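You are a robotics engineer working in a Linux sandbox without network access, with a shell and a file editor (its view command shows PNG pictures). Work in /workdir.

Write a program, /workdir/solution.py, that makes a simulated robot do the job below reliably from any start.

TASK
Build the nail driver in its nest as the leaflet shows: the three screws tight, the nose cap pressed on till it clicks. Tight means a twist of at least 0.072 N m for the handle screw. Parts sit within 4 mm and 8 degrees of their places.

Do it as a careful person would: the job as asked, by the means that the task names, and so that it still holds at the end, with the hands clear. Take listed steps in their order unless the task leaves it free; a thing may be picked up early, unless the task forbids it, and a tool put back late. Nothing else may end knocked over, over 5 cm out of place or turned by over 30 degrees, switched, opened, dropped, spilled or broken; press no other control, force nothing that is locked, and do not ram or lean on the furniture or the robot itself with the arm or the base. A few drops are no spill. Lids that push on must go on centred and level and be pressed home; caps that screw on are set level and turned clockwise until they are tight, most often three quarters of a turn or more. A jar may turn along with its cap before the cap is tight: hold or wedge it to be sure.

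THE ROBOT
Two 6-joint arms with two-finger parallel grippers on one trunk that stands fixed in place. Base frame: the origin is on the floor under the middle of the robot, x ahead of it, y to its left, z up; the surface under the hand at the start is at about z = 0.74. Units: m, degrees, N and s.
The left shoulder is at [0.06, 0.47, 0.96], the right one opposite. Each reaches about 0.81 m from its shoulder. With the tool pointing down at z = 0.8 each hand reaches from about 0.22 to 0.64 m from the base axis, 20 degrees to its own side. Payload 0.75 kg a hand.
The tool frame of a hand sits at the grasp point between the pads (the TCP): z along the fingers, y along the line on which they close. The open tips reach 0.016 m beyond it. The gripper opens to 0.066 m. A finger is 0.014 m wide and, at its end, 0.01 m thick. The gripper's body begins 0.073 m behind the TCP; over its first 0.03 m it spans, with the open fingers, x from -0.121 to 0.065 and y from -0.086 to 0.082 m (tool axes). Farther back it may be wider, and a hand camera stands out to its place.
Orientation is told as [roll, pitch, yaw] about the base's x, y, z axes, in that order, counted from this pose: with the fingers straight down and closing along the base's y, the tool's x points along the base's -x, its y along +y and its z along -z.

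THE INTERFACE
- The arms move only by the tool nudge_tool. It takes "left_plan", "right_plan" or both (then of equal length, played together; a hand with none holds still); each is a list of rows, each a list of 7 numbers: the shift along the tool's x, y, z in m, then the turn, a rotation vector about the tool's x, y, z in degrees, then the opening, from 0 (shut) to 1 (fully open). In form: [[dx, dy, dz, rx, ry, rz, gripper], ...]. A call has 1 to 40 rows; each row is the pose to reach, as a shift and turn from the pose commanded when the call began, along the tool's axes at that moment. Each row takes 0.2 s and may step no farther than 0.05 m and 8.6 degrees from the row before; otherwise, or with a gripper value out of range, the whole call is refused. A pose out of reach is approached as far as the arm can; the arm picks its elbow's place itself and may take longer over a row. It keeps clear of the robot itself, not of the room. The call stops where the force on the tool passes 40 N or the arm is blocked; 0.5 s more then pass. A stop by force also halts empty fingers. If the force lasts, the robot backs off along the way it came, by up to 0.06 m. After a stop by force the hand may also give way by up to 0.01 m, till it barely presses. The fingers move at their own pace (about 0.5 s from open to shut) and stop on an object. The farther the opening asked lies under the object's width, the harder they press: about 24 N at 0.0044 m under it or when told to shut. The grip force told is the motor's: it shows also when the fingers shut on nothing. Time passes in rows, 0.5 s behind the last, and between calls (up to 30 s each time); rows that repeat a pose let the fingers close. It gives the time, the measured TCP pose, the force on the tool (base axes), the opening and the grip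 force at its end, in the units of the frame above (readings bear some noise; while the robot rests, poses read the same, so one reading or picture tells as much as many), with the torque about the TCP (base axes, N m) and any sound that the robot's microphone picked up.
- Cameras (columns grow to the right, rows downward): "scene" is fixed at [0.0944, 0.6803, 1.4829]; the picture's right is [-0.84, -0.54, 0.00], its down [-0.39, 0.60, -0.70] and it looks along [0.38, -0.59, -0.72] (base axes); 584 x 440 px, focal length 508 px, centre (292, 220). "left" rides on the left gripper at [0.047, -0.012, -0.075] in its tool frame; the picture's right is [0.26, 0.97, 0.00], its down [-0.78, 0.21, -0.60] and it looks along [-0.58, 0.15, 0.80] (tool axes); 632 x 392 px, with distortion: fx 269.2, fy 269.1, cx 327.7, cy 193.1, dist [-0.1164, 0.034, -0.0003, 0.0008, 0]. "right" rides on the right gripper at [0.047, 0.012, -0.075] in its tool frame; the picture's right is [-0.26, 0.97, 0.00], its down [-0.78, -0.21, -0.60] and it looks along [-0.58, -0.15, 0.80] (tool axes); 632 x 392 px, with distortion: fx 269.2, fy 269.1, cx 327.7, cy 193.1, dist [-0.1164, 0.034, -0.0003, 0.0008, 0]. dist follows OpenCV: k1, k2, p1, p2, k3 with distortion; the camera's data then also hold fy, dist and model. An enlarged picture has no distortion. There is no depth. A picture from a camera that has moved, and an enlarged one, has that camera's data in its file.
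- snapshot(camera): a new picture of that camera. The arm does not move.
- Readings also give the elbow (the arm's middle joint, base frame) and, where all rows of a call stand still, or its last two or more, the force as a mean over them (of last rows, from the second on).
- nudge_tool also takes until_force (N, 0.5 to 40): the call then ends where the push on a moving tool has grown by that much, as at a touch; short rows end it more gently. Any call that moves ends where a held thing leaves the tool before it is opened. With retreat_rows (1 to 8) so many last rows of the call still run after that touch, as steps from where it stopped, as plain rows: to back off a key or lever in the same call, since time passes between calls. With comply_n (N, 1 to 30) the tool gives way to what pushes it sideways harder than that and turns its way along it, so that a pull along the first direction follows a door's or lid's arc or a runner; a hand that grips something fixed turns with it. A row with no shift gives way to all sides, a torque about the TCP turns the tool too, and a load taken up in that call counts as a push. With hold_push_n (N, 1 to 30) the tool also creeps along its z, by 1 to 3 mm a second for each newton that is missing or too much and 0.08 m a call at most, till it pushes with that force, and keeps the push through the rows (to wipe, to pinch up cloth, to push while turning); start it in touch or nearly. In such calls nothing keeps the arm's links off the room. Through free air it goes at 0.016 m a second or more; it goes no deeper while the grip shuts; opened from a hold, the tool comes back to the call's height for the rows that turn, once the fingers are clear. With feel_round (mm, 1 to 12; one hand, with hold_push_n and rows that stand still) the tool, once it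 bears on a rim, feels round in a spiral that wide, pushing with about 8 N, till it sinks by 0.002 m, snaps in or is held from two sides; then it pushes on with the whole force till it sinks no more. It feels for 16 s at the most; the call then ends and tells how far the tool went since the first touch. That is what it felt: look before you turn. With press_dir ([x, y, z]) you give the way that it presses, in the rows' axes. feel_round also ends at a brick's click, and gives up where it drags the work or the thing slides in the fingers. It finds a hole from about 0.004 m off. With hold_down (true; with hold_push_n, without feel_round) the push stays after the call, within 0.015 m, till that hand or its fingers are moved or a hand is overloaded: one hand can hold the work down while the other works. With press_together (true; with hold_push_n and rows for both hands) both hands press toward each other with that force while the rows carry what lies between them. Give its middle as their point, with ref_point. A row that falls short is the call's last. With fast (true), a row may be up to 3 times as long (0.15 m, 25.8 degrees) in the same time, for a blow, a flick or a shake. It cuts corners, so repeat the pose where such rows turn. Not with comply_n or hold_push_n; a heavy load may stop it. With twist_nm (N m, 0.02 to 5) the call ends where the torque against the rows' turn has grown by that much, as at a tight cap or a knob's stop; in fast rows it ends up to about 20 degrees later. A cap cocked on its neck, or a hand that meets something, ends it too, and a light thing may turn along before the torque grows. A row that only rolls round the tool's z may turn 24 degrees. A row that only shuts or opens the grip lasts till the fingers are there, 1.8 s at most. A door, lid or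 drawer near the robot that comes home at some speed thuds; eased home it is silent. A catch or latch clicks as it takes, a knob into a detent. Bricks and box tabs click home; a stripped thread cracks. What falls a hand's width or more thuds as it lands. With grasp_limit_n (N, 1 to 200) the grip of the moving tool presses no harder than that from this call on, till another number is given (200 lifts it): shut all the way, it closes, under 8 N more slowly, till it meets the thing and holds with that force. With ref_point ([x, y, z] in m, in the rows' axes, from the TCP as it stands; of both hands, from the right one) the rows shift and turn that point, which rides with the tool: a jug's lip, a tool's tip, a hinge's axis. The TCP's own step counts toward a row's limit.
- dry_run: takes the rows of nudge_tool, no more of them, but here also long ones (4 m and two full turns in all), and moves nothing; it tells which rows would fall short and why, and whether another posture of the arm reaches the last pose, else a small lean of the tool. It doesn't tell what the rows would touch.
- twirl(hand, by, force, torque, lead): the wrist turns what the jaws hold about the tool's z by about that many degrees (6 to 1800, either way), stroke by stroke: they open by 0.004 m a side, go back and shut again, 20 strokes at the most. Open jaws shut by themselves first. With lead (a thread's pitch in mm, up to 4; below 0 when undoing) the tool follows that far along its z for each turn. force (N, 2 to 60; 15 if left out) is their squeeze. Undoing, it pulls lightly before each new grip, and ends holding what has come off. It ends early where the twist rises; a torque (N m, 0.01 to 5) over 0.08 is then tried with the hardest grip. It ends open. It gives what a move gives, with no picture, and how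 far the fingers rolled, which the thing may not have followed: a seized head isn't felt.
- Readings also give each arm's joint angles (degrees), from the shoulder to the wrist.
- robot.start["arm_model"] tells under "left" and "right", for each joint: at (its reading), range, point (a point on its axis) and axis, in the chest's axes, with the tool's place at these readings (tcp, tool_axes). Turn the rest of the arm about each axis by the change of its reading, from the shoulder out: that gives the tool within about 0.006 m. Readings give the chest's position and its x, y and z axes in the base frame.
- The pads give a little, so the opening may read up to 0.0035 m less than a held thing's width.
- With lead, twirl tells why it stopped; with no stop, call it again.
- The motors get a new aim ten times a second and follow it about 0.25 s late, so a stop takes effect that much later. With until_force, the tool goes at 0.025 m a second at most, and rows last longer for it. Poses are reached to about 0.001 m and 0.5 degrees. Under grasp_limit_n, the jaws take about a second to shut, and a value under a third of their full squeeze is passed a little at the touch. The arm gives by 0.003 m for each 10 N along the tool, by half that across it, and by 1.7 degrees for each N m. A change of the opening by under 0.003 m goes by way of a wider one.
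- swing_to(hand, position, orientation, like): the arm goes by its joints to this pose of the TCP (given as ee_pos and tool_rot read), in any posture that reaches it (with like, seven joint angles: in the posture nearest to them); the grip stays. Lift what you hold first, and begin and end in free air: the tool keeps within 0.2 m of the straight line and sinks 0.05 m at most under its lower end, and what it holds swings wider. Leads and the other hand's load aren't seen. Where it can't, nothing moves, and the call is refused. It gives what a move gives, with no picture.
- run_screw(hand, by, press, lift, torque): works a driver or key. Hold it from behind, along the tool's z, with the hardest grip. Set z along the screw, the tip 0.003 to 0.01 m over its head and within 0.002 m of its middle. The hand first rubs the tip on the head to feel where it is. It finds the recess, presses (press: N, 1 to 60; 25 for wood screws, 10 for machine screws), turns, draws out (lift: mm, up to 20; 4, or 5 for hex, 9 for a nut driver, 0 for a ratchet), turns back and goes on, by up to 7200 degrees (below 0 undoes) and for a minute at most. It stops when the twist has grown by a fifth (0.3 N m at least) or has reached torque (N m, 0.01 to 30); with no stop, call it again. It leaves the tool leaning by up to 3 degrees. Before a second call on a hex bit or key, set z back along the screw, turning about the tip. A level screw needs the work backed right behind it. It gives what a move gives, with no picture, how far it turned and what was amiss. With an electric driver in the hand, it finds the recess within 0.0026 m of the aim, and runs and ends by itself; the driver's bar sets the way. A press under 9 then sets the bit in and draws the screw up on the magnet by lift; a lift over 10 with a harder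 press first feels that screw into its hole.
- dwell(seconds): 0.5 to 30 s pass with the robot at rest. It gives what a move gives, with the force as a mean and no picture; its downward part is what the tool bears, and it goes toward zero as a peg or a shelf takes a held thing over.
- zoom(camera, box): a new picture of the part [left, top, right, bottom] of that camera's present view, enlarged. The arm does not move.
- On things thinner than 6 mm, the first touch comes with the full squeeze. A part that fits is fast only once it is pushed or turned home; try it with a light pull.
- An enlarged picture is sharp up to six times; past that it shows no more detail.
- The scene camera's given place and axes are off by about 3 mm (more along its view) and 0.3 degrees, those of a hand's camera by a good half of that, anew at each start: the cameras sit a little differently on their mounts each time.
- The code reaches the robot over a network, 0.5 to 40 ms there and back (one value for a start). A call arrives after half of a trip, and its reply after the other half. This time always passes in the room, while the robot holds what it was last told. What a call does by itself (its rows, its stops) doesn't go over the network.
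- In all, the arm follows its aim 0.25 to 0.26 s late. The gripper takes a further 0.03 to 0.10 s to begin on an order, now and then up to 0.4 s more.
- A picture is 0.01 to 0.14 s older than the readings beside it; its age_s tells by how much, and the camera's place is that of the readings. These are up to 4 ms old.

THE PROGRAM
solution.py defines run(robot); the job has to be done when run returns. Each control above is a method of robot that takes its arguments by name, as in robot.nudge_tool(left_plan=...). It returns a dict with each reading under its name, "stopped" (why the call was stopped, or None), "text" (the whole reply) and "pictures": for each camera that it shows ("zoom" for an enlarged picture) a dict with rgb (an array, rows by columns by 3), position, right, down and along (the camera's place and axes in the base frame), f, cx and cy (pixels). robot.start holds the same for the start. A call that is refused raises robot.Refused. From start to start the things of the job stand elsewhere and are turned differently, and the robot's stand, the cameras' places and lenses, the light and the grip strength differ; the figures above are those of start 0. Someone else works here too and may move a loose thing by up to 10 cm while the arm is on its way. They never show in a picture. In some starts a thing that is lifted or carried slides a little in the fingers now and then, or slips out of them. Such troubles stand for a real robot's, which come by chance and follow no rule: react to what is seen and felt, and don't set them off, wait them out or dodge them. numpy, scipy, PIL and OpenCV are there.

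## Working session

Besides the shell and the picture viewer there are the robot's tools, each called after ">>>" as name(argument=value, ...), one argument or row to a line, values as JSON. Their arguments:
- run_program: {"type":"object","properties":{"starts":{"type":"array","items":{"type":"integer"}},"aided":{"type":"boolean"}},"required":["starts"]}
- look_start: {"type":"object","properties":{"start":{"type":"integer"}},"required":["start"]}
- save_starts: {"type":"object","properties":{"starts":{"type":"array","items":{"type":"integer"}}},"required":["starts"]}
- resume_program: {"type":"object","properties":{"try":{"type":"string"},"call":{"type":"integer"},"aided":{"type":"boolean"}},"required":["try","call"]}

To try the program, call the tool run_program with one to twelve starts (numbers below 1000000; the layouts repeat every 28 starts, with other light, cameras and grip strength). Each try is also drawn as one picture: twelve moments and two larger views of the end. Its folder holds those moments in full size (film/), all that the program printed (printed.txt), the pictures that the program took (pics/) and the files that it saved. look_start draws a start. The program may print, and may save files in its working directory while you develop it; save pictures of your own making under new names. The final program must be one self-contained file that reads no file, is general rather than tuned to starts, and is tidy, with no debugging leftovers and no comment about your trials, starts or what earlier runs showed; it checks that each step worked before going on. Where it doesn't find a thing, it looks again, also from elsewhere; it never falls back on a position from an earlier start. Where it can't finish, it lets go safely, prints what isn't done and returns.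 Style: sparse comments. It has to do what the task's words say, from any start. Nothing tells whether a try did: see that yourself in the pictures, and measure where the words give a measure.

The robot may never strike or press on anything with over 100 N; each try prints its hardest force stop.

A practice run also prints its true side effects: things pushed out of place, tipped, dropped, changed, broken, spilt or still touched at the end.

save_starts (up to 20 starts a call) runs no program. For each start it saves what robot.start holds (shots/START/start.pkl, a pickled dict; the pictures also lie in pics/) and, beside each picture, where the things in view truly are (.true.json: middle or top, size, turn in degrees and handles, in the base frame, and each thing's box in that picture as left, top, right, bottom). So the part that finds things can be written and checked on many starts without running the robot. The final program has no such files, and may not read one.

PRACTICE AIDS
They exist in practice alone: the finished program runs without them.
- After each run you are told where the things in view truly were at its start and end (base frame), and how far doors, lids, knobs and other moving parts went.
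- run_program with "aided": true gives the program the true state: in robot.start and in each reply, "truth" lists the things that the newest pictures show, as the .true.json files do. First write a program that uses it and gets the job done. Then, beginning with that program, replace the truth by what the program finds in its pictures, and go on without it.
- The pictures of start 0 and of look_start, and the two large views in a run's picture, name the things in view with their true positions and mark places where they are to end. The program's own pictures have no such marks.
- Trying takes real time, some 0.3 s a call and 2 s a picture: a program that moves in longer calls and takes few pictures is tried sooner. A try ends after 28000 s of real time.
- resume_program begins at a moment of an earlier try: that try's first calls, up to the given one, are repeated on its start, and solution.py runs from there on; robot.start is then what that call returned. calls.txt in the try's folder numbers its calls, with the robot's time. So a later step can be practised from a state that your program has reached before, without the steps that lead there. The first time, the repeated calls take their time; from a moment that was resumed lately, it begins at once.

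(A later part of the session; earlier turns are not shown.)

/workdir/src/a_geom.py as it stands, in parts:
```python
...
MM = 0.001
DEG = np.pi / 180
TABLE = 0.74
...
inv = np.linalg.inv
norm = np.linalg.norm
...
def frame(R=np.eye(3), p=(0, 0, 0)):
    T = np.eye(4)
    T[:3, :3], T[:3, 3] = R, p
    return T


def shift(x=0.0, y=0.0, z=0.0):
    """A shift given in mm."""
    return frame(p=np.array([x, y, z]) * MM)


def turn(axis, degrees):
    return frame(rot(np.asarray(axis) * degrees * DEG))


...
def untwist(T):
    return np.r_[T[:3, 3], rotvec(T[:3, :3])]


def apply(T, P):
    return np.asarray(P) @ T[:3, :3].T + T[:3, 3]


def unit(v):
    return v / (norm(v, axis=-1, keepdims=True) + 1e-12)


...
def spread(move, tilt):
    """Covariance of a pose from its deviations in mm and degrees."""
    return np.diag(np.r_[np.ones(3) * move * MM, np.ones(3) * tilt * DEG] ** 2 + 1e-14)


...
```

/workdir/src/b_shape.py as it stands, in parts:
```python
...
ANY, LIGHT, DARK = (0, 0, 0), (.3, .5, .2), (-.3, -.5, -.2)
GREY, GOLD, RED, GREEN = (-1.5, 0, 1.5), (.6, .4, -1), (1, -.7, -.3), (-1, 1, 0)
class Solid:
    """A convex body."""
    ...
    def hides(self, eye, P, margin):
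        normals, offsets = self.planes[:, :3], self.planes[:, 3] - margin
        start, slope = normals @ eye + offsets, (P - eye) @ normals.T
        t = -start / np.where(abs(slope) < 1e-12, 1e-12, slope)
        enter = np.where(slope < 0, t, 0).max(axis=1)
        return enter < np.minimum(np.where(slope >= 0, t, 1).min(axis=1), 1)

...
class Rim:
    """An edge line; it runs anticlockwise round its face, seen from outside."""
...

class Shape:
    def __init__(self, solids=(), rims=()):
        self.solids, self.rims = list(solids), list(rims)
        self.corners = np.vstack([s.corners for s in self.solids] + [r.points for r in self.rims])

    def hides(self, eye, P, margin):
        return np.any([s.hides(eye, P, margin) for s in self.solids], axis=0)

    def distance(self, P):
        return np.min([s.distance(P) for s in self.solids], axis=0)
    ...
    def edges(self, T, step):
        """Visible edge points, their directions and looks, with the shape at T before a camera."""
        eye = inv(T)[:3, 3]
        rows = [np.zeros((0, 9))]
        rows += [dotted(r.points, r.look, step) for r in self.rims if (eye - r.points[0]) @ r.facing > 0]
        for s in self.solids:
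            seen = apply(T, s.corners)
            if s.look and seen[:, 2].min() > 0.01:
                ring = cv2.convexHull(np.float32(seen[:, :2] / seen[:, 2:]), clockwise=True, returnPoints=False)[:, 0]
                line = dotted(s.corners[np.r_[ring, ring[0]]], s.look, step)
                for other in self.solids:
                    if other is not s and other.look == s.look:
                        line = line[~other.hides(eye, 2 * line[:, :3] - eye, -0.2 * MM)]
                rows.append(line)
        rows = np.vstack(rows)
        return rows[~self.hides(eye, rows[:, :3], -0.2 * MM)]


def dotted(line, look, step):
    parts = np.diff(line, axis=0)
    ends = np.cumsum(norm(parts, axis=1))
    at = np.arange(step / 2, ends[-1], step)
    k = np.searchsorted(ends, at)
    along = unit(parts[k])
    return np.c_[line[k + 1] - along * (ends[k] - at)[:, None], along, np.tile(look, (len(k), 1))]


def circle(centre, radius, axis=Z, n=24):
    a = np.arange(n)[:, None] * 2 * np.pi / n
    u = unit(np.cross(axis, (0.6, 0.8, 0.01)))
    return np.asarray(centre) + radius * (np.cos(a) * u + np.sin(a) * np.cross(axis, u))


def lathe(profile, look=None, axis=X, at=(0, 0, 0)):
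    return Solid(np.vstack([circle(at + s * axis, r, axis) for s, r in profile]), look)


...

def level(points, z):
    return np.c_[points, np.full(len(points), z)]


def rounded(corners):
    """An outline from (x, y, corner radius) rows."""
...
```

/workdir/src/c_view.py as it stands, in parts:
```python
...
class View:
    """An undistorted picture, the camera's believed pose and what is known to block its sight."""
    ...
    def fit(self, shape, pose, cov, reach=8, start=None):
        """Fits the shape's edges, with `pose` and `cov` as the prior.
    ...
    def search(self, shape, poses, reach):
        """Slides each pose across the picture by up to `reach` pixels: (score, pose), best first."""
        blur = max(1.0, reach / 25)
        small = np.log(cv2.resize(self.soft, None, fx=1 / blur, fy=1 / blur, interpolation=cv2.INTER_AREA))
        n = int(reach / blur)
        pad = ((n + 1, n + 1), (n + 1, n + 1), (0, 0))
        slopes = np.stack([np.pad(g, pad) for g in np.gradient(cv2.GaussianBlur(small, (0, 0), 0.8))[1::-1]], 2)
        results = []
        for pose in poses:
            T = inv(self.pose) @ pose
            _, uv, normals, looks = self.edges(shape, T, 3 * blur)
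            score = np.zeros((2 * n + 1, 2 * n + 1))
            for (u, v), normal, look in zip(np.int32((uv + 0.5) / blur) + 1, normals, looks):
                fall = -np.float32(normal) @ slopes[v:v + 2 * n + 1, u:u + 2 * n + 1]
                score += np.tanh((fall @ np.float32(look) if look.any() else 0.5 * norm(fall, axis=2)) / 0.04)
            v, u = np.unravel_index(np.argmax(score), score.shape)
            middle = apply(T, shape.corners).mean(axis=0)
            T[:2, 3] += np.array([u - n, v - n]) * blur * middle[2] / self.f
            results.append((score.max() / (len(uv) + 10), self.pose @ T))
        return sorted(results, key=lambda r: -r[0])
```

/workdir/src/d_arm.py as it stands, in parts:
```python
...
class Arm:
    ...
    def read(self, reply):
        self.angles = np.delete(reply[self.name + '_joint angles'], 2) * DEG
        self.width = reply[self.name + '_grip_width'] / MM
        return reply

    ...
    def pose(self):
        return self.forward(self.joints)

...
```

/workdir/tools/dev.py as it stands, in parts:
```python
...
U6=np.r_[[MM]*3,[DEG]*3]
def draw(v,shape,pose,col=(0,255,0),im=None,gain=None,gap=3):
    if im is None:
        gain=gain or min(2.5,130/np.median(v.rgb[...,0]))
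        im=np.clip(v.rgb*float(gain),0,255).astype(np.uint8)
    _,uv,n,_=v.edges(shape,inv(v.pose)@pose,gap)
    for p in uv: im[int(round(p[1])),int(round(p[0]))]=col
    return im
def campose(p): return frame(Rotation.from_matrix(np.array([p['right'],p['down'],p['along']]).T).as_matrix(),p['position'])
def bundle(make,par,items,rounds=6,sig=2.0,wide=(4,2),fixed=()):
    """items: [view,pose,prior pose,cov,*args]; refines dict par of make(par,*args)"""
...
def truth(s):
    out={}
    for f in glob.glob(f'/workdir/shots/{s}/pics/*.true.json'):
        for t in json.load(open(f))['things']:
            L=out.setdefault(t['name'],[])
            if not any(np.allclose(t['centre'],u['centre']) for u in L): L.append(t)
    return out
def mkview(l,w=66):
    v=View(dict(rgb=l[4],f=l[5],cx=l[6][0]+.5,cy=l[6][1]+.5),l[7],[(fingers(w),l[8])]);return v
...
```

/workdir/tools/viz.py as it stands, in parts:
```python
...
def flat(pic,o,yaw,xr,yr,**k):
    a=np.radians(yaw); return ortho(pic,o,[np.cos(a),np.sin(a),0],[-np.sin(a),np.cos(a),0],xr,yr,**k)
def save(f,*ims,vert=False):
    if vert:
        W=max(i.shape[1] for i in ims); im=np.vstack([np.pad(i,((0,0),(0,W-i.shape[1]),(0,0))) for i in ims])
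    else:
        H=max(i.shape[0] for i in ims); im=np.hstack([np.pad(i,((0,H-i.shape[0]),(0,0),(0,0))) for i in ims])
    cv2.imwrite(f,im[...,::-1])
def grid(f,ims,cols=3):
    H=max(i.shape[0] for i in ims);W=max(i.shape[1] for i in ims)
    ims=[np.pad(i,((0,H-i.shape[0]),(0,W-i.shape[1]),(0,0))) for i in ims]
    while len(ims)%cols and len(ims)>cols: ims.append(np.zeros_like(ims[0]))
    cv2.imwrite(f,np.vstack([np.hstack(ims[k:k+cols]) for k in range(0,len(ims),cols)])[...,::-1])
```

View /tmp/m.png

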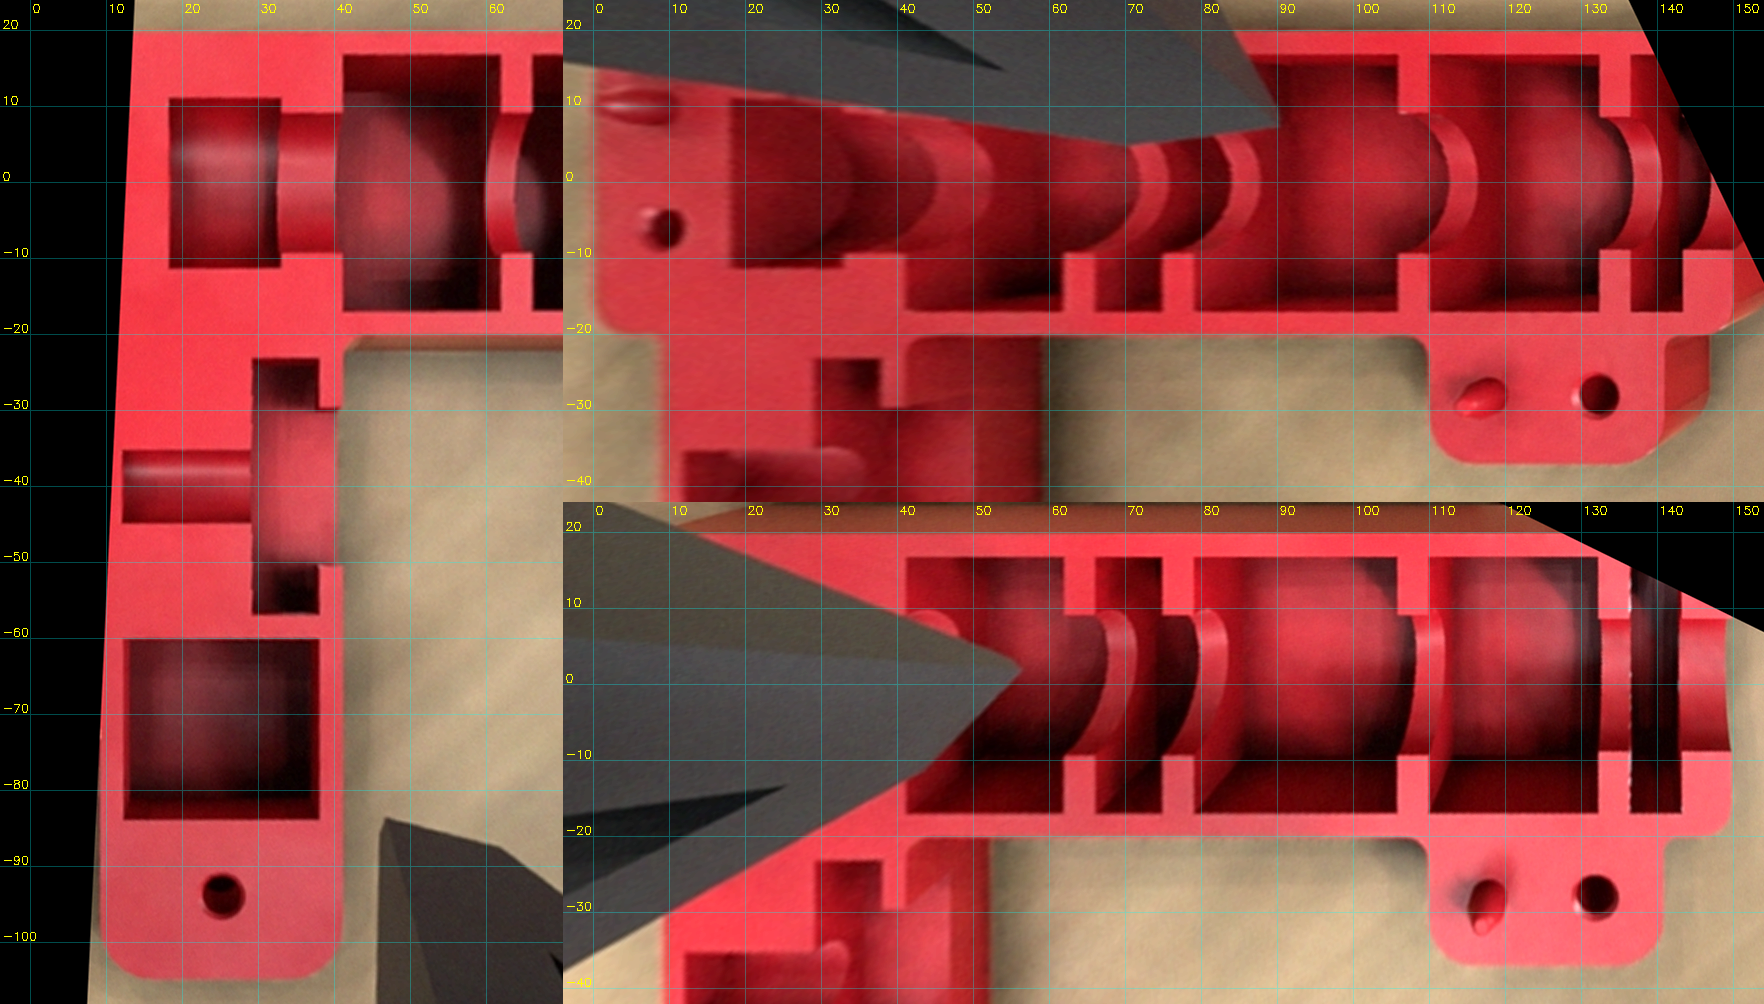

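```bash
cd /workdir; cat > /tmp/a.py <<'E'
exec(open('/workdir/tools/dev.py').read())
from viz import flat as fl
for s in(0,8,20):
    t=truth(s);b=t['works board'][0];T=flat(*b['centre'][:2],.74,b['yaw']*DEG)
    print({k[:12]:(apply(inv(T),v[0]['centre'])/MM).round(1).tolist() for k,v in t.items() if any(w in k for w in('tube','ram','buffer','spring','cap'))})
L=pickle.load(open('runs/005_start5/log.pkl','rb'));print(L.keys())
ims=[]
for s in(5,20):
  L=pickle.load(open(f'runs/005_start{s}/log.pkl','rb'))
  t={u['name']:u for u in L['full']['truth']}
  for n in L:
    if 'cap' in n:
        u=t['chrome nose cap'];p=L[n]['pictures']['zoom'];v=View(p,campose(p));a=(u['yaw']-90)*DEG
        ims.append(cv2.resize(p['rgb'][110:330,180:400],None,fx=2.5,fy=2.5,interpolation=cv2.INTER_CUBIC))
L=pickle.load(open('runs/012_start0/log.pkl','rb'))
ims.append(L[33][4]);
save('/tmp/1.png',*ims);save('/tmp/2.png',*[np.clip(L[k][4]*1.5,0,255).astype(np.uint8) for k in(6,8,14)])
save('/tmp/m.png',cv2.imread('/tmp/1.png')[...,::-1],cv2.imread('/tmp/2.png')[...,::-1],vert=True)
E
python3 /tmp/a.py
```

```text
{'collared nai': [-38.1, 27.0, 22.0], 'brass ram': [-79.3, -32.3, 17.0], 'ram spring': [-4.6, -32.0, 17.0], 'nylon buffer': [51.0, -32.2, 19.0], 'button sprin': [95.4, -32.0, 12.0], 'chrome nose ': [87.0, 27.4, 19.0]}
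{'collared nai': [-37.8, 27.4, 22.0], 'brass ram': [-78.0, -31.6, 17.0], 'ram spring': [-4.2, -31.0, 17.0], 'nylon buffer': [50.5, -31.5, 19.0], 'button sprin': [96.1, -31.4, 12.0], 'chrome nose ': [86.7, 27.9, 19.0]}
{'collared nai': [-37.0, 27.0, 22.0], 'brass ram': [-78.0, -32.0, 17.0], 'ram spring': [-4.0, -32.0, 17.0], 'nylon buffer': [51.0, -32.0, 19.0], 'button sprin': [96.0, -32.0, 12.0], 'chrome nose ': [87.0, 28.0, 19.0]}
dict_keys(['full', 'pegged handle half', 'drilled handle half', 'collared nail tube', 'brass ram', 'nylon buffer', 'chrome nose cap', 'release button', 'nest'])
```

View /tmp/m.png

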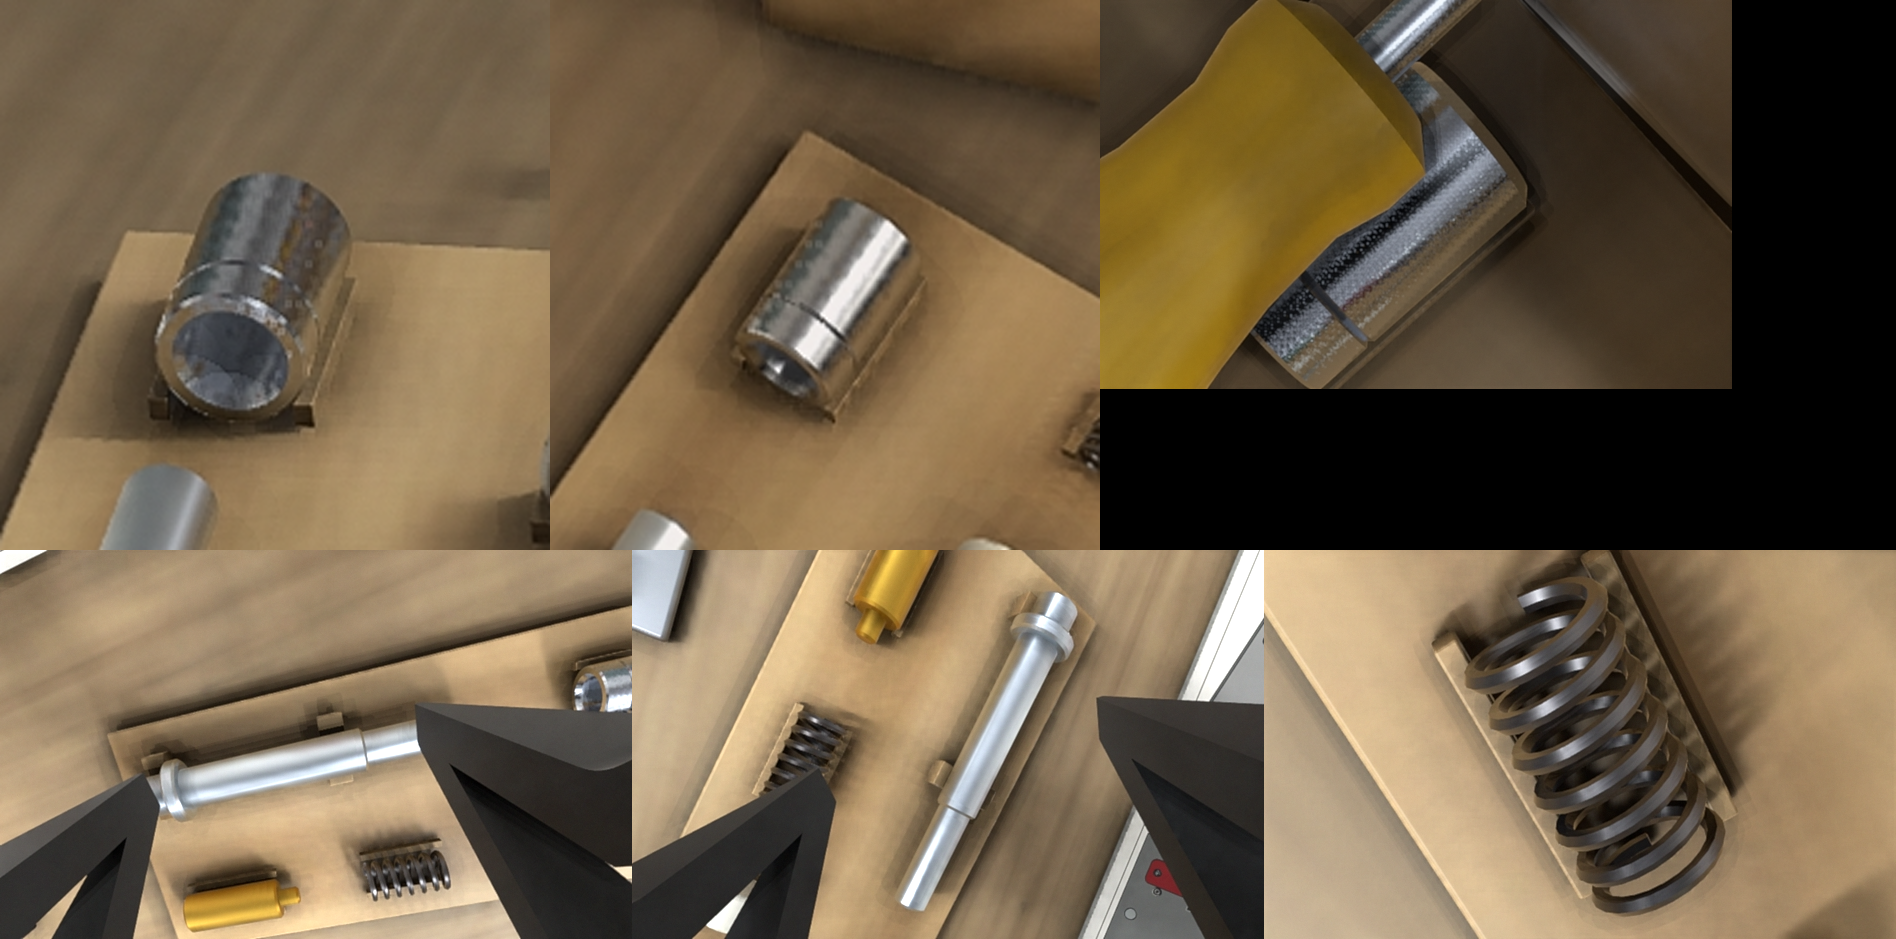

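```bash
cd /workdir; python3 - <<'E'
s=open('/workdir/src/b_shape.py').read()
s=s.replace('''class Shape:
''','''    def lines(self, eye):
        return [self.points] if (eye - self.points[0]) @ self.facing > 0 else []


class Coil:
    """A wire wound round the x axis."""
    look = DARK

    def __init__(self, length, radius, wire, turns):
        t = np.linspace(-0.5, 0.5, int(abs(turns) * 24))
        self.outward = np.c_[0 * t, np.cos(2 * np.pi * turns * t), np.sin(2 * np.pi * turns * t)]
        self.points = (radius * self.outward + length * t[:, None] * X) * MM
        self.wire, self.ends = wire * MM, abs(t) > 0.5 - 1 / abs(turns)

    def lines(self, eye):
        sight = unit(eye - self.points)
        across = self.wire * unit(np.cross(np.gradient(self.points, axis=0), sight))
        shown = self.ends | (np.sum(self.outward * sight, axis=1) > -0.3)
        runs = [k for k in np.split(np.arange(len(shown)), np.nonzero(np.diff(shown))[0] + 1) if shown[k[0]]]
        return [line for k in runs if len(k) > 1 for line in ((self.points + across)[k], (self.points - across)[k[::-1]])]


class Shape:
''').replace("look\n\n\n    def lines","look\n\n    def lines")
s=s.replace("rows += [dotted(r.points, r.look, step) for r in self.rims if (eye - r.points[0]) @ r.facing > 0]","rows += [dotted(line, r.look, step) for r in self.rims for line in r.lines(eye)]")
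s=s.replace('''    def __init__(self, solids=(), rims=()):
        self.solids, self.rims = list(solids), list(rims)
''','''    def __init__(self, solids, rims=(), opaque=True):
        self.solids, self.rims, self.opaque = list(solids), list(rims), opaque
''').replace("return rows[~self.hides(eye, rows[:, :3], -0.2 * MM)]","return rows[~self.hides(eye, rows[:, :3], -0.2 * MM)] if self.opaque else rows")
s=s.replace('''def level(points, z):''','''def slab(xs, ys, zs, radii, bevels, look):
    """A block with rounded upright edges and bevels below and above."""
    def ring(inset, z):
        (x0, x1), (y0, y1) = np.array([xs, ys]) + (inset, -inset)
        return level(rounded(np.c_[(x0, x1, x1, x0), (y0, y0, y1, y1), radii]), z)
    return Solid(np.vstack([ring(bevels[0], zs[0]), ring(0, zs[0] + bevels[0]),
                            ring(0, zs[1] - bevels[1]), ring(bevels[1], zs[1])]), look)


def level(points, z):''')
open('/workdir/src/b_shape.py','w').write(s)
E
cat > /tmp/h.py <<'E'
exec(open('/workdir/tools/dev.py').read())
L=pickle.load(open('runs/012_start0/log.pkl','rb'))
def mirror(half): return [(x,-y) for x,y in half]+half[::-1]
def make(p,top):
    c=(0,p['c1']) if top else (p['c1'],0);z=(0,17)
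    S=[slab((0,p['L']),(-p['w'],p['w']),z,[5.5,4.5,4.5,5.5],c,RED),slab((p['g0'],p['g1']),(p['gy'],0),z,[7.3,7.3,0,0],c,RED),slab((p['l0'],p['l1']),(p['ly'],0),z,[6.2,6.2,0,0],c,RED)]
    R=[Rim(circle((p['x%d'%k],p['y%d'%k],17),p['rh%d'%top]),look=DARK) for k in range(3)]
    if not top:
        xs=[p['p%d'%k] for k in range(12)];W,r=p['W'],p['r']
        for s in(1,-1):
            for line in([(xs[0],0),(xs[0],p['rb']),(xs[1],p['rb']),(xs[1],r),(xs[2],r),(xs[2],W),(xs[3],W),(xs[3],r)],*[[(a,r),(a,W),(b,W),(b,r)] for a,b in zip(xs[4::2],xs[5::2])]):
                R.append(Rim(level(np.array(line)[::-s]*(1,s),17),look=DARK,closed=False))
        a,b,c,d,e=p['s0'],p['s1'],p['s2'],p['sr'],p['sw']
        R.append(Rim(level(np.array([(41,p['m']),(c,p['m']),(c,e),(b,e),(b,d),(a,d),(a,-d),(b,-d),(b,-e),(c,-e),(c,-p['m']),(41,-p['m'])])+(0,p['sy']),17),look=DARK,closed=False))
        R.append(Rim(level([(p['q0'],p['q2']),(p['q1'],p['q2']),(p['q1'],p['q3']),(p['q0'],p['q3'])],17),look=DARK))
    return Shape(S,R)
par=dict(L=150,w=20,c1=2.8,g0=9,g1=41,gy=-105,l0=110,l1=141,ly=-37,x0=9.3,y0=-6,x1=132,y1=-28,x2=25,y2=-94,rh0=2.6,rh1=3.1,W=17,r=9.3,rb=11.3,s0=12,s1=29,s2=38,sr=4.8,sw=17,m=10.3,sy=-40,q0=12,q1=38,q2=-84,q3=-60)
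par.update({'p%d'%k:x for k,x in enumerate([18,33,41,62,66,75,79,106,110,132.5,136.5,143.3])})
items=[]
for l in L:
    if 'half' not in l[0]: continue
    t=l[1];top=int('drill' in l[0]);v=mkview(l);T=flat(*t['centre'][:2],TABLE,t['yaw']*DEG)@shift(-75,42.5)
    cov=spread([3,3,.7],[.2,.2,1]);S=make(par,top)
    P,c,g=v.fit(S,T,cov,14);items.append([v,P,T,cov,top])
par=bundle(make,par,items,5,wide=(4,2.5),fixed=('g0','g1'))
ims=[draw(it[0],make(par,it[4]),it[1]) for it in(items[2],items[5],items[9])]
def rod(l): 
    t=l[1];return flat(*t['centre'],(t['yaw']-90)*DEG)
def do(name,make,par,rolls=(0,),pose=rod,n=1,**k):
    items=[]
    for l in L:
        if name not in l[0] or (name=='button spring' and items): continue
        v=mkview(l);T=pose(l);S=make(par);r=v.search(S,[T@turn(X,a) for a in rolls],50)
        if len(rolls)>1: print([(round(s,2),int(untwist(inv(T)@P)[3]/DEG)) for s,P in r[:4]])
        cov=spread([3,3,1],[20 if len(rolls)>1 else 1,1,2]);T0=frame(r[0][1][:3,:3],T[:3,3])
        P,c,g=v.fit(S,T0,cov,12,r[0][1]);items.append([v,P,T0,cov])
    print(name);par=bundle(make,par,items,5,wide=(7,4),**k)
    print(np.array([untwist(inv(it[2])@it[1])/U6 for it in items]))
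    ims.extend(draw(it[0],make(par),it[1]) for it in items[-n:])
do('tube',lambda p:Shape([lathe([(-67.5,p['r']-.5),(-67,p['r']),(p['s']-.5,p['r']),(p['s'],p['r']-.5)],GREY),lathe([(p['c0'],p['rc']-.5),(p['c0']+.5,p['rc']),(p['c1']-.5,p['rc']),(p['c1'],p['rc']-.5)],GREY),lathe([(0,p['rn']),(66.7,p['rn']),(67.5,p['rn']-.8)],GREY)]),dict(r=8.5,s=23,c0=-56,c1=-50,rc=13,rn=7))
do('brass',lambda p:Shape([lathe([(-26.5,p['r']-.7),(-25.8,p['r']),(p['s']-.7,p['r']),(p['s'],p['r']-.7)],GOLD),lathe([(0,p['rn']),(25.8,p['rn']),(26.5,p['rn']-.7)],GOLD)]),dict(r=9,s=17,rn=4))
do('buffer',lambda p:Shape([lathe([(-p['l'],11-p['c']),(p['c']-p['l'],11),(p['l']-p['c'],11),(p['l'],11-p['c'])],GREY)]),dict(l=7,c=1))
do('release',lambda p:Shape([slab((-12,p['f']),(-16,16),(-7,7),[.8]*4,(.5,.5),DARK),slab((-8,p['e']),(-p['w'],p['w']),(-p['h'],p['h']),[.8]*4,(.5,.5),DARK)]),dict(f=-6,w=10,h=6.5,e=12),pose=lambda l:flat(*l[1]['centre'],l[1]['yaw']*DEG))
for hand in(1,-1):
    do('ram spring',lambda p:Shape([lathe([(-18,9),(18,9)])],[Coil(p['l'],p['R'],p['w'],hand*p['n'])],False),dict(l=34,R=8,w=1.05,n=6.5),range(0,360,30))
grid('/tmp/m.png',ims,3)
E
python3 /tmp/h.py
```

```text
good 0.907 step 0.38
good 0.920 step 0.09
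good 0.918 step 0.04
good 0.918 step 0.03
good 0.917 step 0.03
L=149.65(0.15) w=19.92(0.03) c1=2.99(0.08) gy=-104.57(0.12) l0=109.69(0.12) l1=140.66(0.14) ly=-36.80(0.07) x0=9.52(0.16) y0=-6.03(0.16) x1=132.09(0.15) y1=-27.92(0.11) x2=25.51(0.10) y2=-93.72(0.14) rh0=2.68(0.06) rh1=3.13(0.07) W=16.83(0.03) r=9.15(0.10) rb=11.16(0.08) s0=12.04(0.12) s1=29.13(0.08) s2=37.88(0.10) sr=4.79(0.06) sw=16.83(0.08) m=10.41(0.14) sy=-39.87(0.07) q0=12.21(0.08) q1=37.89(0.08) q2=-83.60(0.11) q3=-59.92(0.10) p0=18.25(0.09) p1=32.93(0.17) p2=41.12(0.11) p3=61.81(0.11) p4=66.04(0.11) p5=74.72(0.11) p6=78.96(0.11) p7=105.66(0.13) p8=109.82(0.13) p9=132.06(0.14) p10=136.31(0.15) p11=142.99(0.16)
tube
good 0.738 step 0.71
good 0.766 step 0.22
good 0.743 step 0.09
good 0.762 step 0.12
good 0.786 step 0.07
r=8.52(0.05) s=24.03(0.31) c0=-55.61(0.29) c1=-50.15(0.30) rc=12.86(0.13) rn=6.79(0.07)
[[-0.02  1.69 -0.79  0.04 -0.31  0.6 ]
 [-0.59  0.65  0.91  0.05 -0.51  0.33]
 [-0.87  2.9  -0.02 -0.12 -0.31  0.36]]
brass
good 0.642 step 0.37
good 0.968 step 0.06
good 0.965 step 0.01
good 0.969 step 0.00
good 0.965 step 0.01
r=8.72(0.02) s=17.43(0.06) rn=3.76(0.03)
[[-0.1   1.81 -0.8   0.04 -0.41  0.52]
 [-0.4   1.44 -0.07  0.12 -0.66  0.69]
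 [-0.25  3.17 -1.28  0.13 -0.41  0.16]]
buffer
good 0.850 step 0.20
good 0.912 step 0.04
good 0.912 step 0.00
good 0.912 step 0.00
good 0.912 step 0.00
l=7.01(0.02) c=1.23(0.04)
[[ 0.05  2.01  0.47 -0.1  -0.15  0.37]
 [-0.56  1.52  0.08 -0.22  0.28  0.51]
 [-0.32  1.87  0.3   0.09  0.04  0.24]]
release
good 0.591 step 0.27
good 0.647 step 0.59
good 0.666 step 0.56
good 0.674 step 0.41
good 0.743 step 0.07
f=-5.54(0.07) w=9.65(0.02) h=8.33(0.15) e=11.10(0.06)
[[ 0.83 -3.49  1.3  -0.55  0.5  -0.5 ]
 [-1.71 -3.08 -1.75  0.17  0.21  0.11]
 [-1.5  -4.39  0.57 -0.43  1.46 -0.55]]
[(np.float64(0.6), -120), (np.float64(0.6), -59), (np.float64(0.59), -90), (np.float64(0.59), -30)]
[(np.float64(0.46), 89), (np.float64(0.45), -149), (np.float64(0.45), 180), (np.float64(0.44), -120)]
[(np.float64(0.54), -90), (np.float64(0.54), -59), (np.float64(0.51), -120), (np.float64(0.51), 180)]
ram spring
good 0.367 step 0.24
good 0.370 step 0.05
good 0.377 step 0.05
good 0.373 step 0.06
good 0.398 step 0.03
l=33.79(0.15) R=8.18(0.04) w=1.16(0.01) n=6.49(0.01)
[[ 0.12 -2.9   0.63 -3.32  0.2  -0.16]
 [-2.36 -0.32 -2.32  2.37  0.34  0.82]
 [ 0.56 -0.92  2.45 -2.54  0.06 -1.85]]
[(np.float64(0.45), -120), (np.float64(0.44), -149), (np.float64(0.44), -90), (np.float64(0.43), 180)]
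[(np.float64(0.3), -59), (np.float64(0.29), -30), (np.float64(0.29), 0), (np.float64(0.29), 89)]
[(np.float64(0.35), -30), (np.float64(0.35), 0), (np.float64(0.35), -90), (np.float64(0.34), -59)]
ram spring
good 0.303 step 0.05
good 0.311 step 0.04
good 0.322 step 0.08
good 0.302 step 0.06
good 0.318 step 0.03
l=34.12(0.21) R=7.99(0.05) w=1.13(0.01) n=6.54(0.01)
[[ 0.94 -3.75  1.88  1.96 -0.3  -0.57]
 [ 3.22  4.83  0.92  1.85 -0.17  0.22]
 [-0.66  1.75  0.22 -0.41  0.12  0.49]]
```

View /tmp/m.png

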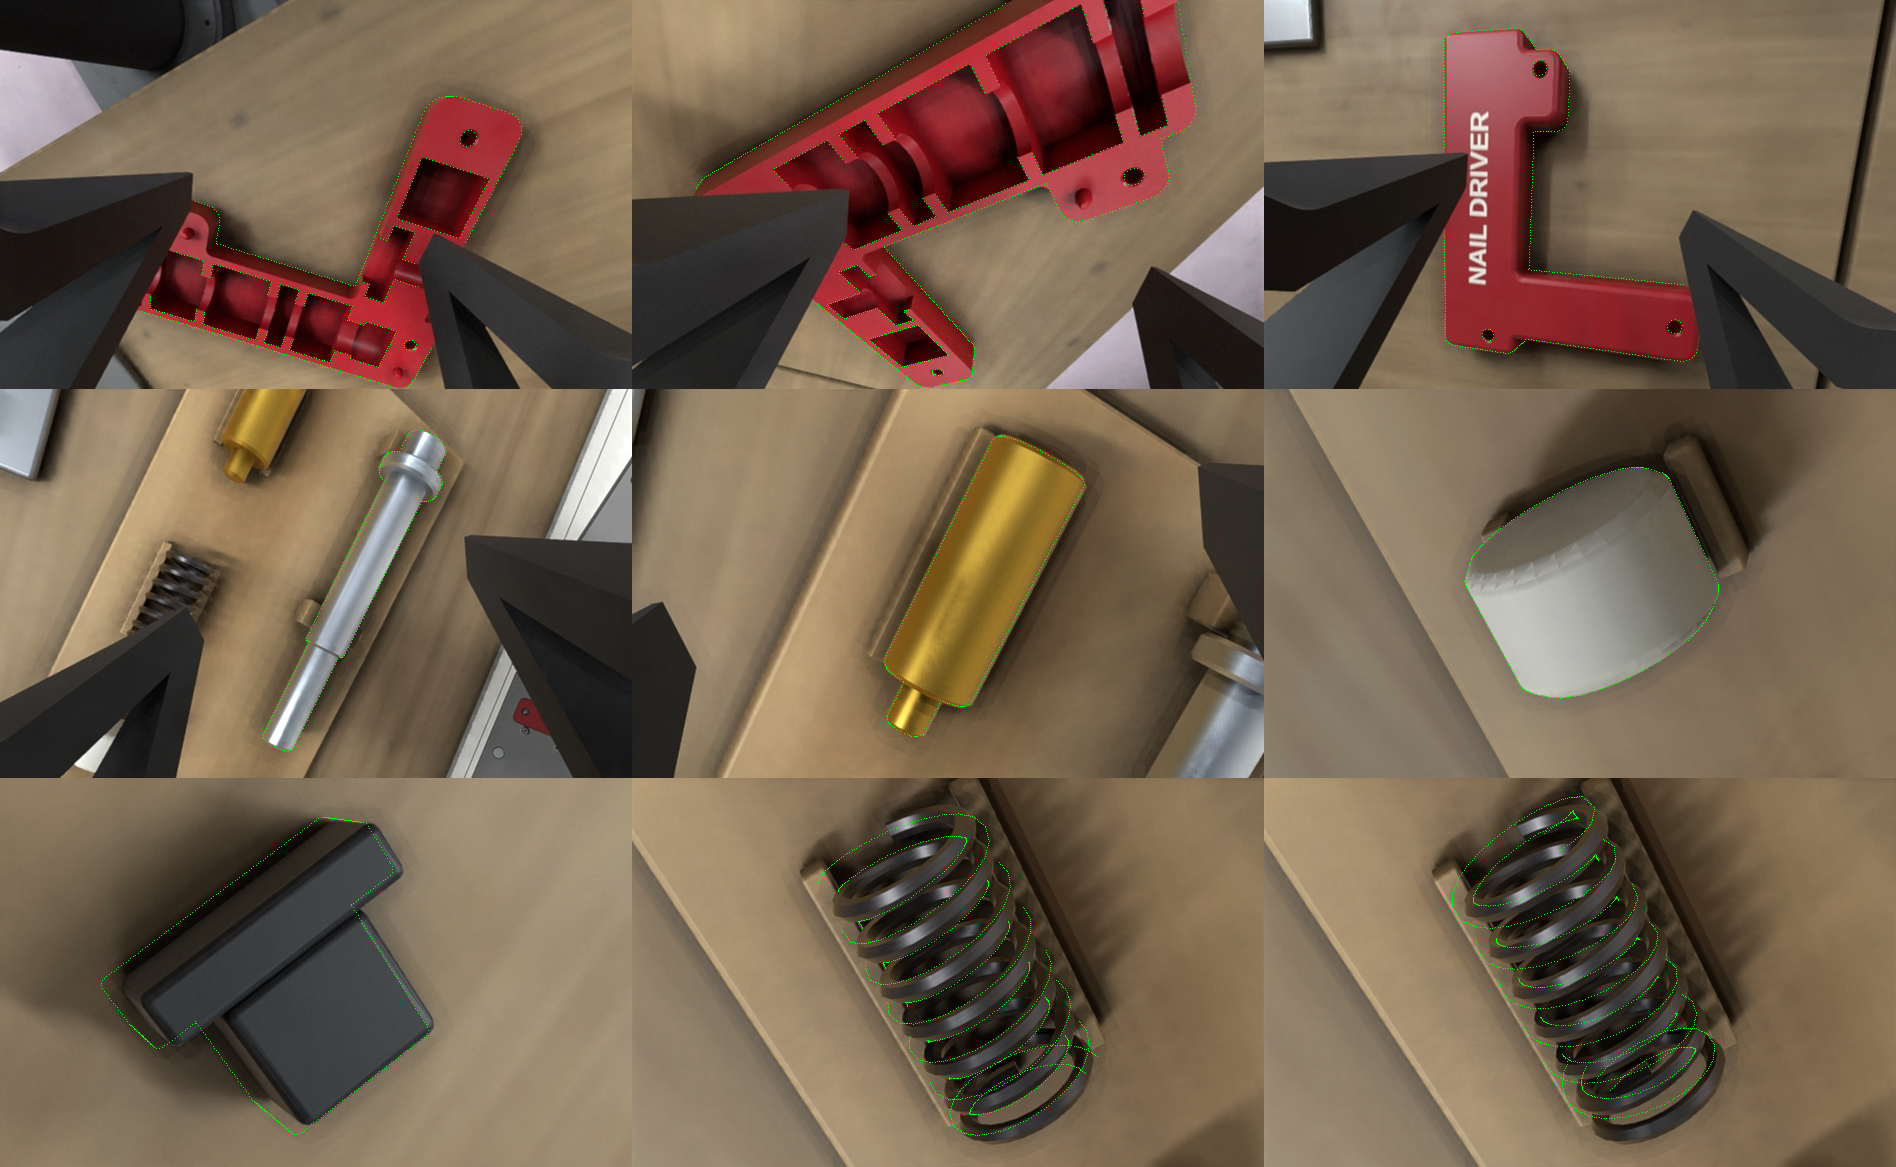

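```bash
cd /workdir; python3 - <<'E'
s=open('/tmp/h.py').read()
a=s.index("def rod(l)");b=s.index("do('tube'")
open('/tmp/h2.py','w').write("exec(open('/workdir/tools/dev.py').read())\nL=pickle.load(open('runs/012_start0/log.pkl','rb'));ims=[]\n"+s[a:b]+'''
BLACK=(-1.7,-.25,1.45)
do('release',lambda p:Shape([slab((-12,p['f']),(-16,16),(-7,7),[.8]*4,(.5,.5),BLACK),slab((-8,p['e']),(-p['w'],p['w']),(-p['h'],p['h']),[.8]*4,(.5,.5),BLACK)]),dict(f=-6,w=10,h=6.5,e=12),pose=lambda l:flat(*l[1]['centre'],l[1]['yaw']*DEG),n=3)
for hand in(1,-1):
    do('ram spring',lambda p:Shape([lathe([(-18,9),(18,9)])],[Coil(p['l'],p['R'],p['w'],hand*p['n'])],False),dict(l=35,R=7.9,w=1.1,n=7),(90,),n=3)
grid('/tmp/m.png',ims,3)
''')
E
python3 /tmp/h2.py | grep -v good
```

```text
release
f=-5.47(0.07) w=9.67(0.02) h=6.91(0.13) e=11.19(0.06)
[[-0.92 -2.34 -2.31  0.45  0.31 -0.09]
 [-1.84 -3.1  -1.85 -0.04  0.16  0.19]
 [-1.12 -4.22  0.89  0.16  0.21 -0.12]]
ram spring
l=35.49(0.26) R=8.25(0.06) w=1.23(0.01) n=6.99(0.01)
[[-2.01  1.74 -1.74  0.01  0.23 -0.43]
 [ 2.04 -1.58 -2.16 -0.01 -0.12 -0.37]
 [ 1.93  3.52 -2.12  0.   -0.15  1.68]]
ram spring
l=35.45(0.39) R=7.95(0.09) w=1.14(0.01) n=6.98(0.01)
[[-1.67  1.44 -1.86 -0.02  0.59 -1.18]
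 [-0.93 -1.71 -2.5   0.01 -0.1   0.46]
 [ 2.22  0.97 -1.68  0.01  0.18  0.37]]
```

View /tmp/m.png

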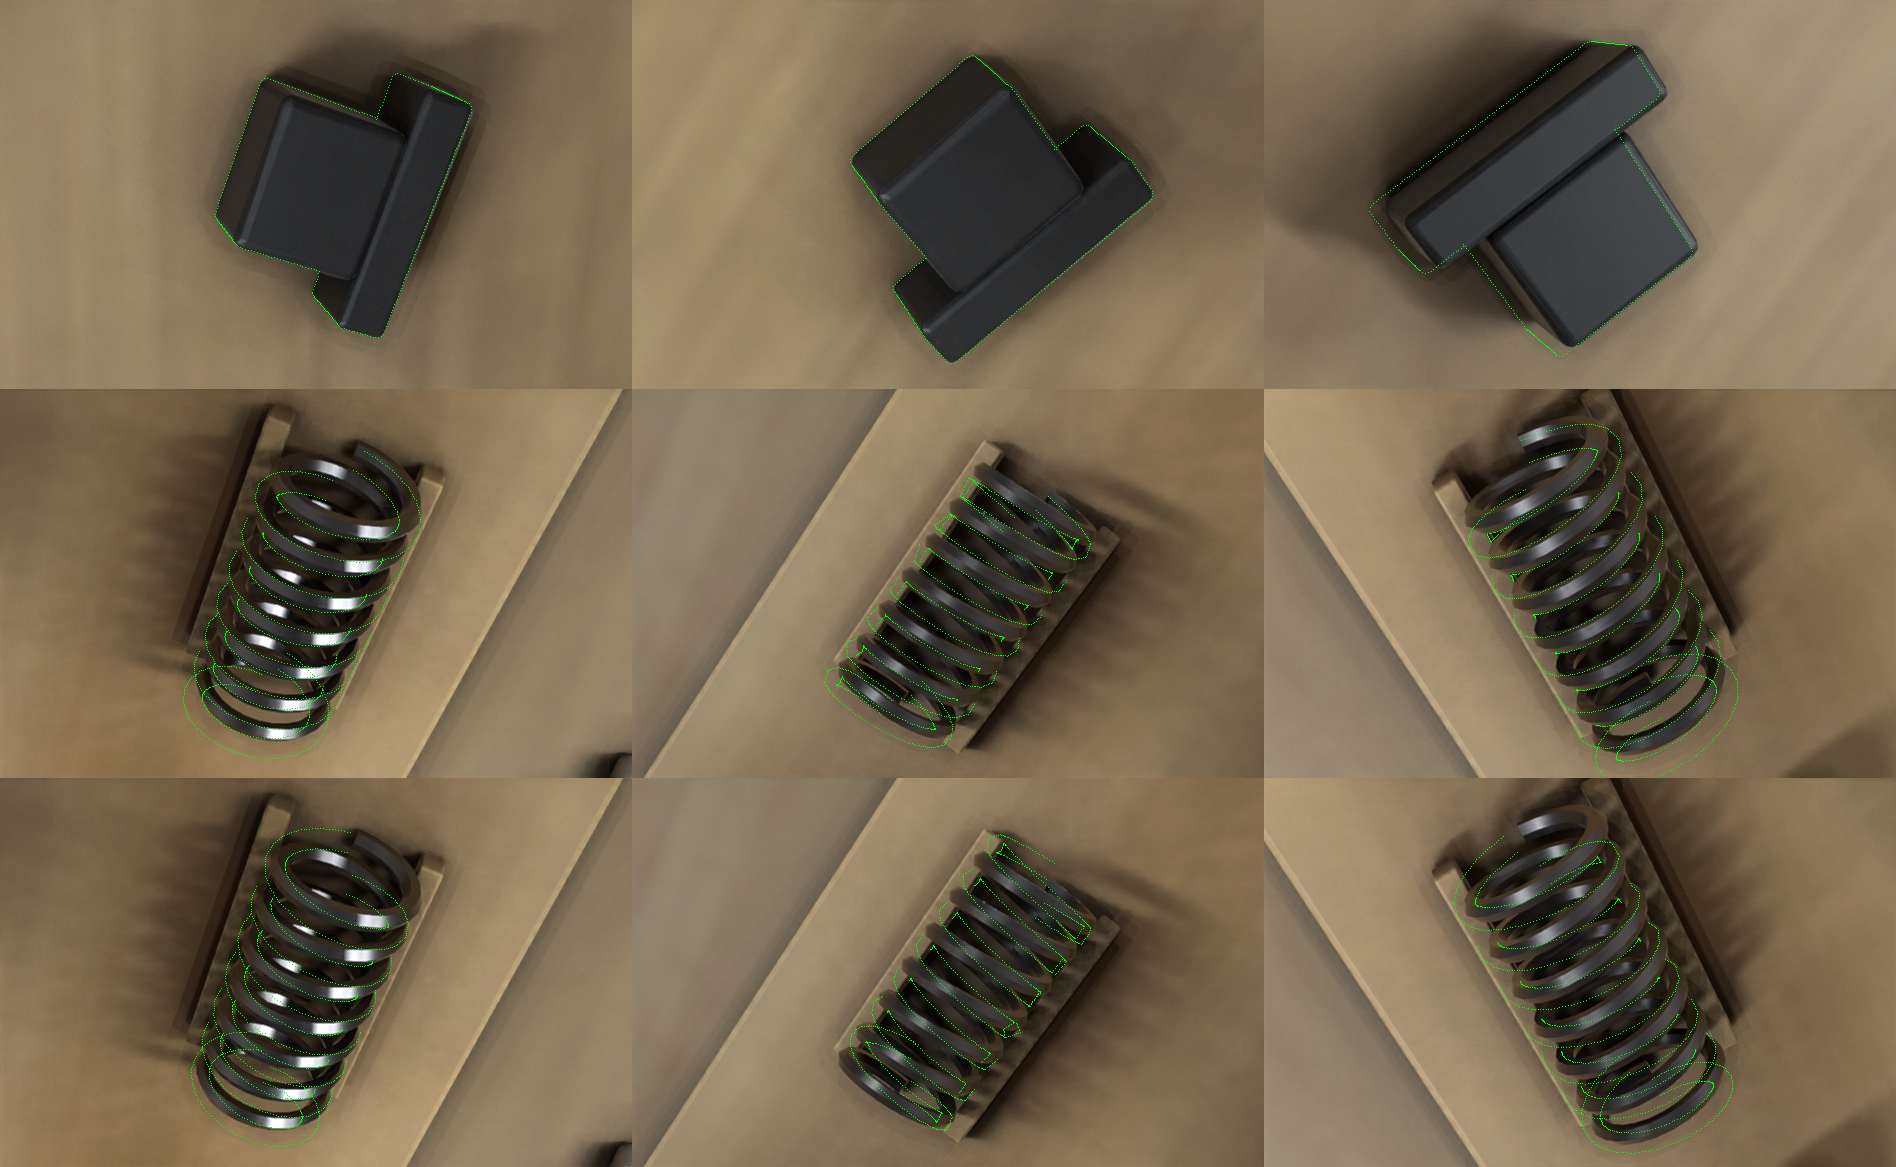

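```bash
cd /workdir; python3 - <<'E'
s=open('/workdir/src/b_shape.py').read()
a=s.index('class Coil:');b=s.index('class Shape:')
s=s[:a]+s[b:]
s=s.replace('''    def __init__(self, solids, rims=(), opaque=True):
        self.solids, self.rims, self.opaque = list(solids), list(rims), opaque
''','''    def __init__(self, solids, rims=()):
        self.solids, self.rims = list(solids), list(rims)
''').replace("return rows[~self.hides(eye, rows[:, :3], -0.2 * MM)] if self.opaque else rows","return rows[~self.hides(eye, rows[:, :3], -0.2 * MM)]")
s=s.replace('''    def lines(self, eye):
        return [self.points] if (eye - self.points[0]) @ self.facing > 0 else []
''','').replace("rows += [dotted(line, r.look, step) for r in self.rims for line in r.lines(eye)]","rows += [dotted(r.points, r.look, step) for r in self.rims if (eye - r.points[0]) @ r.facing > 0]")
s=s.replace('''def dotted(''','''class Spring(Shape):
    """A wire wound round the x axis; only the fringe of its coils is looked for."""

    def __init__(self, length, radius, wire, turns):
        super().__init__([lathe([(-length / 2 - wire / 2, radius + wire), (length / 2 + wire / 2, radius + wire)])])
        t = np.linspace(-0.5, 0.5, int(turns * 24))
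        a = 2 * np.pi * turns * (t + 0.5)
        self.helix, self.wire = np.c_[length * t, radius * np.sin(a), -radius * np.cos(a)] * MM, wire * MM
        inner = length / 2 - 0.7 * length / turns
        self.core = lathe([(-inner, radius - wire), (inner, radius - wire)])

    def edges(self, T, step):
        eye = inv(T)[:3, 3]
        across = self.wire * unit(np.cross(np.gradient(self.helix, axis=0), eye - self.helix))
        rows = np.vstack([dotted(line, DARK, step) for line in (self.helix + across, (self.helix - across)[::-1])])
        return rows[~self.core.hides(eye, 2 * rows[:, :3] - eye, 0)]


def dotted(''').replace('\n\n\n\n','\n\n\n')
open('/workdir/src/b_shape.py','w').write(s)
s=open('/workdir/src/c_view.py').read()
s=s.replace("np.tanh((fall @ np.float32(look) if look.any() else 0.5 * norm(fall, axis=2)) / 0.04)","np.arcsinh((fall @ np.float32(look) if look.any() else 0.5 * norm(fall, axis=2)) / 0.04)")
open('/workdir/src/c_view.py','w').write(s)
s=open('/tmp/h2.py').read()
s=s.replace("v.fit(S,T0,cov,12,r[0][1])","v.fit(S,T0,cov,20,r[0][1])")
a=s.index('for hand in');b=s.index("grid('/tmp")
s=s[:a]+'''do('ram spring',lambda p:Spring(p['l'],p['R'],p['w'],7),dict(l=35,R=7.9,w=1.1),n=3)
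for n in(5,6,7): do('button spring',lambda p:Spring(p['l'],p['R'],p['w'],n),dict(l=15.5,R=3.9,w=.55))
'''+s[b:]
open('/tmp/h2.py','w').write(s)
E
python3 /tmp/h2.py | awk '!/good/ || NR%1==0' | grep -v "step 0.[1-9]"
```

```text
release
f=-5.36(0.07) w=9.72(0.02) h=7.38(0.14) e=11.09(0.07)
[[-0.69 -2.54 -1.77  0.74  1.05 -0.15]
 [-1.93 -3.1  -2.03  0.07  0.51  0.12]
 [-1.15 -3.4   0.66  0.12  0.58 -0.01]]
ram spring
good 0.301 step 0.08
good 0.307 step 0.07
good 0.325 step 0.02
good 0.327 step 0.02
good 0.337 step 0.01
l=34.79(0.15) R=7.79(0.04) w=1.16(0.01)
[[-2.59  2.31  0.83 -0.   -0.16 -0.29]
 [-3.03  2.78  0.12 -0.02  0.04 -1.97]
 [ 2.01  2.67 -0.9   0.    0.13 -0.78]]
button spring
good 0.489 step 0.08
good 0.467 step 0.02
good 0.478 step 0.02
good 0.475 step 0.05
good 0.491 step 0.02
l=15.47(0.20) R=3.90(0.07) w=0.61(0.06)
[[-0.08  0.06  0.05 -0.   -0.11  0.54]]
button spring
good 0.306 step 0.09
good 0.309 step 0.07
good 0.333 step 0.02
l=15.39(0.22) R=3.73(0.11) w=0.85(0.09)
[[ 0.26  5.72 -0.04 -0.01  0.03 -0.01]]
button spring
good 0.366 step 0.08
good 0.315 step 0.08
l=15.32(0.21) R=3.62(0.09) w=0.89(0.07)
[[0.53 5.78 0.01 0.   0.08 0.54]]
```

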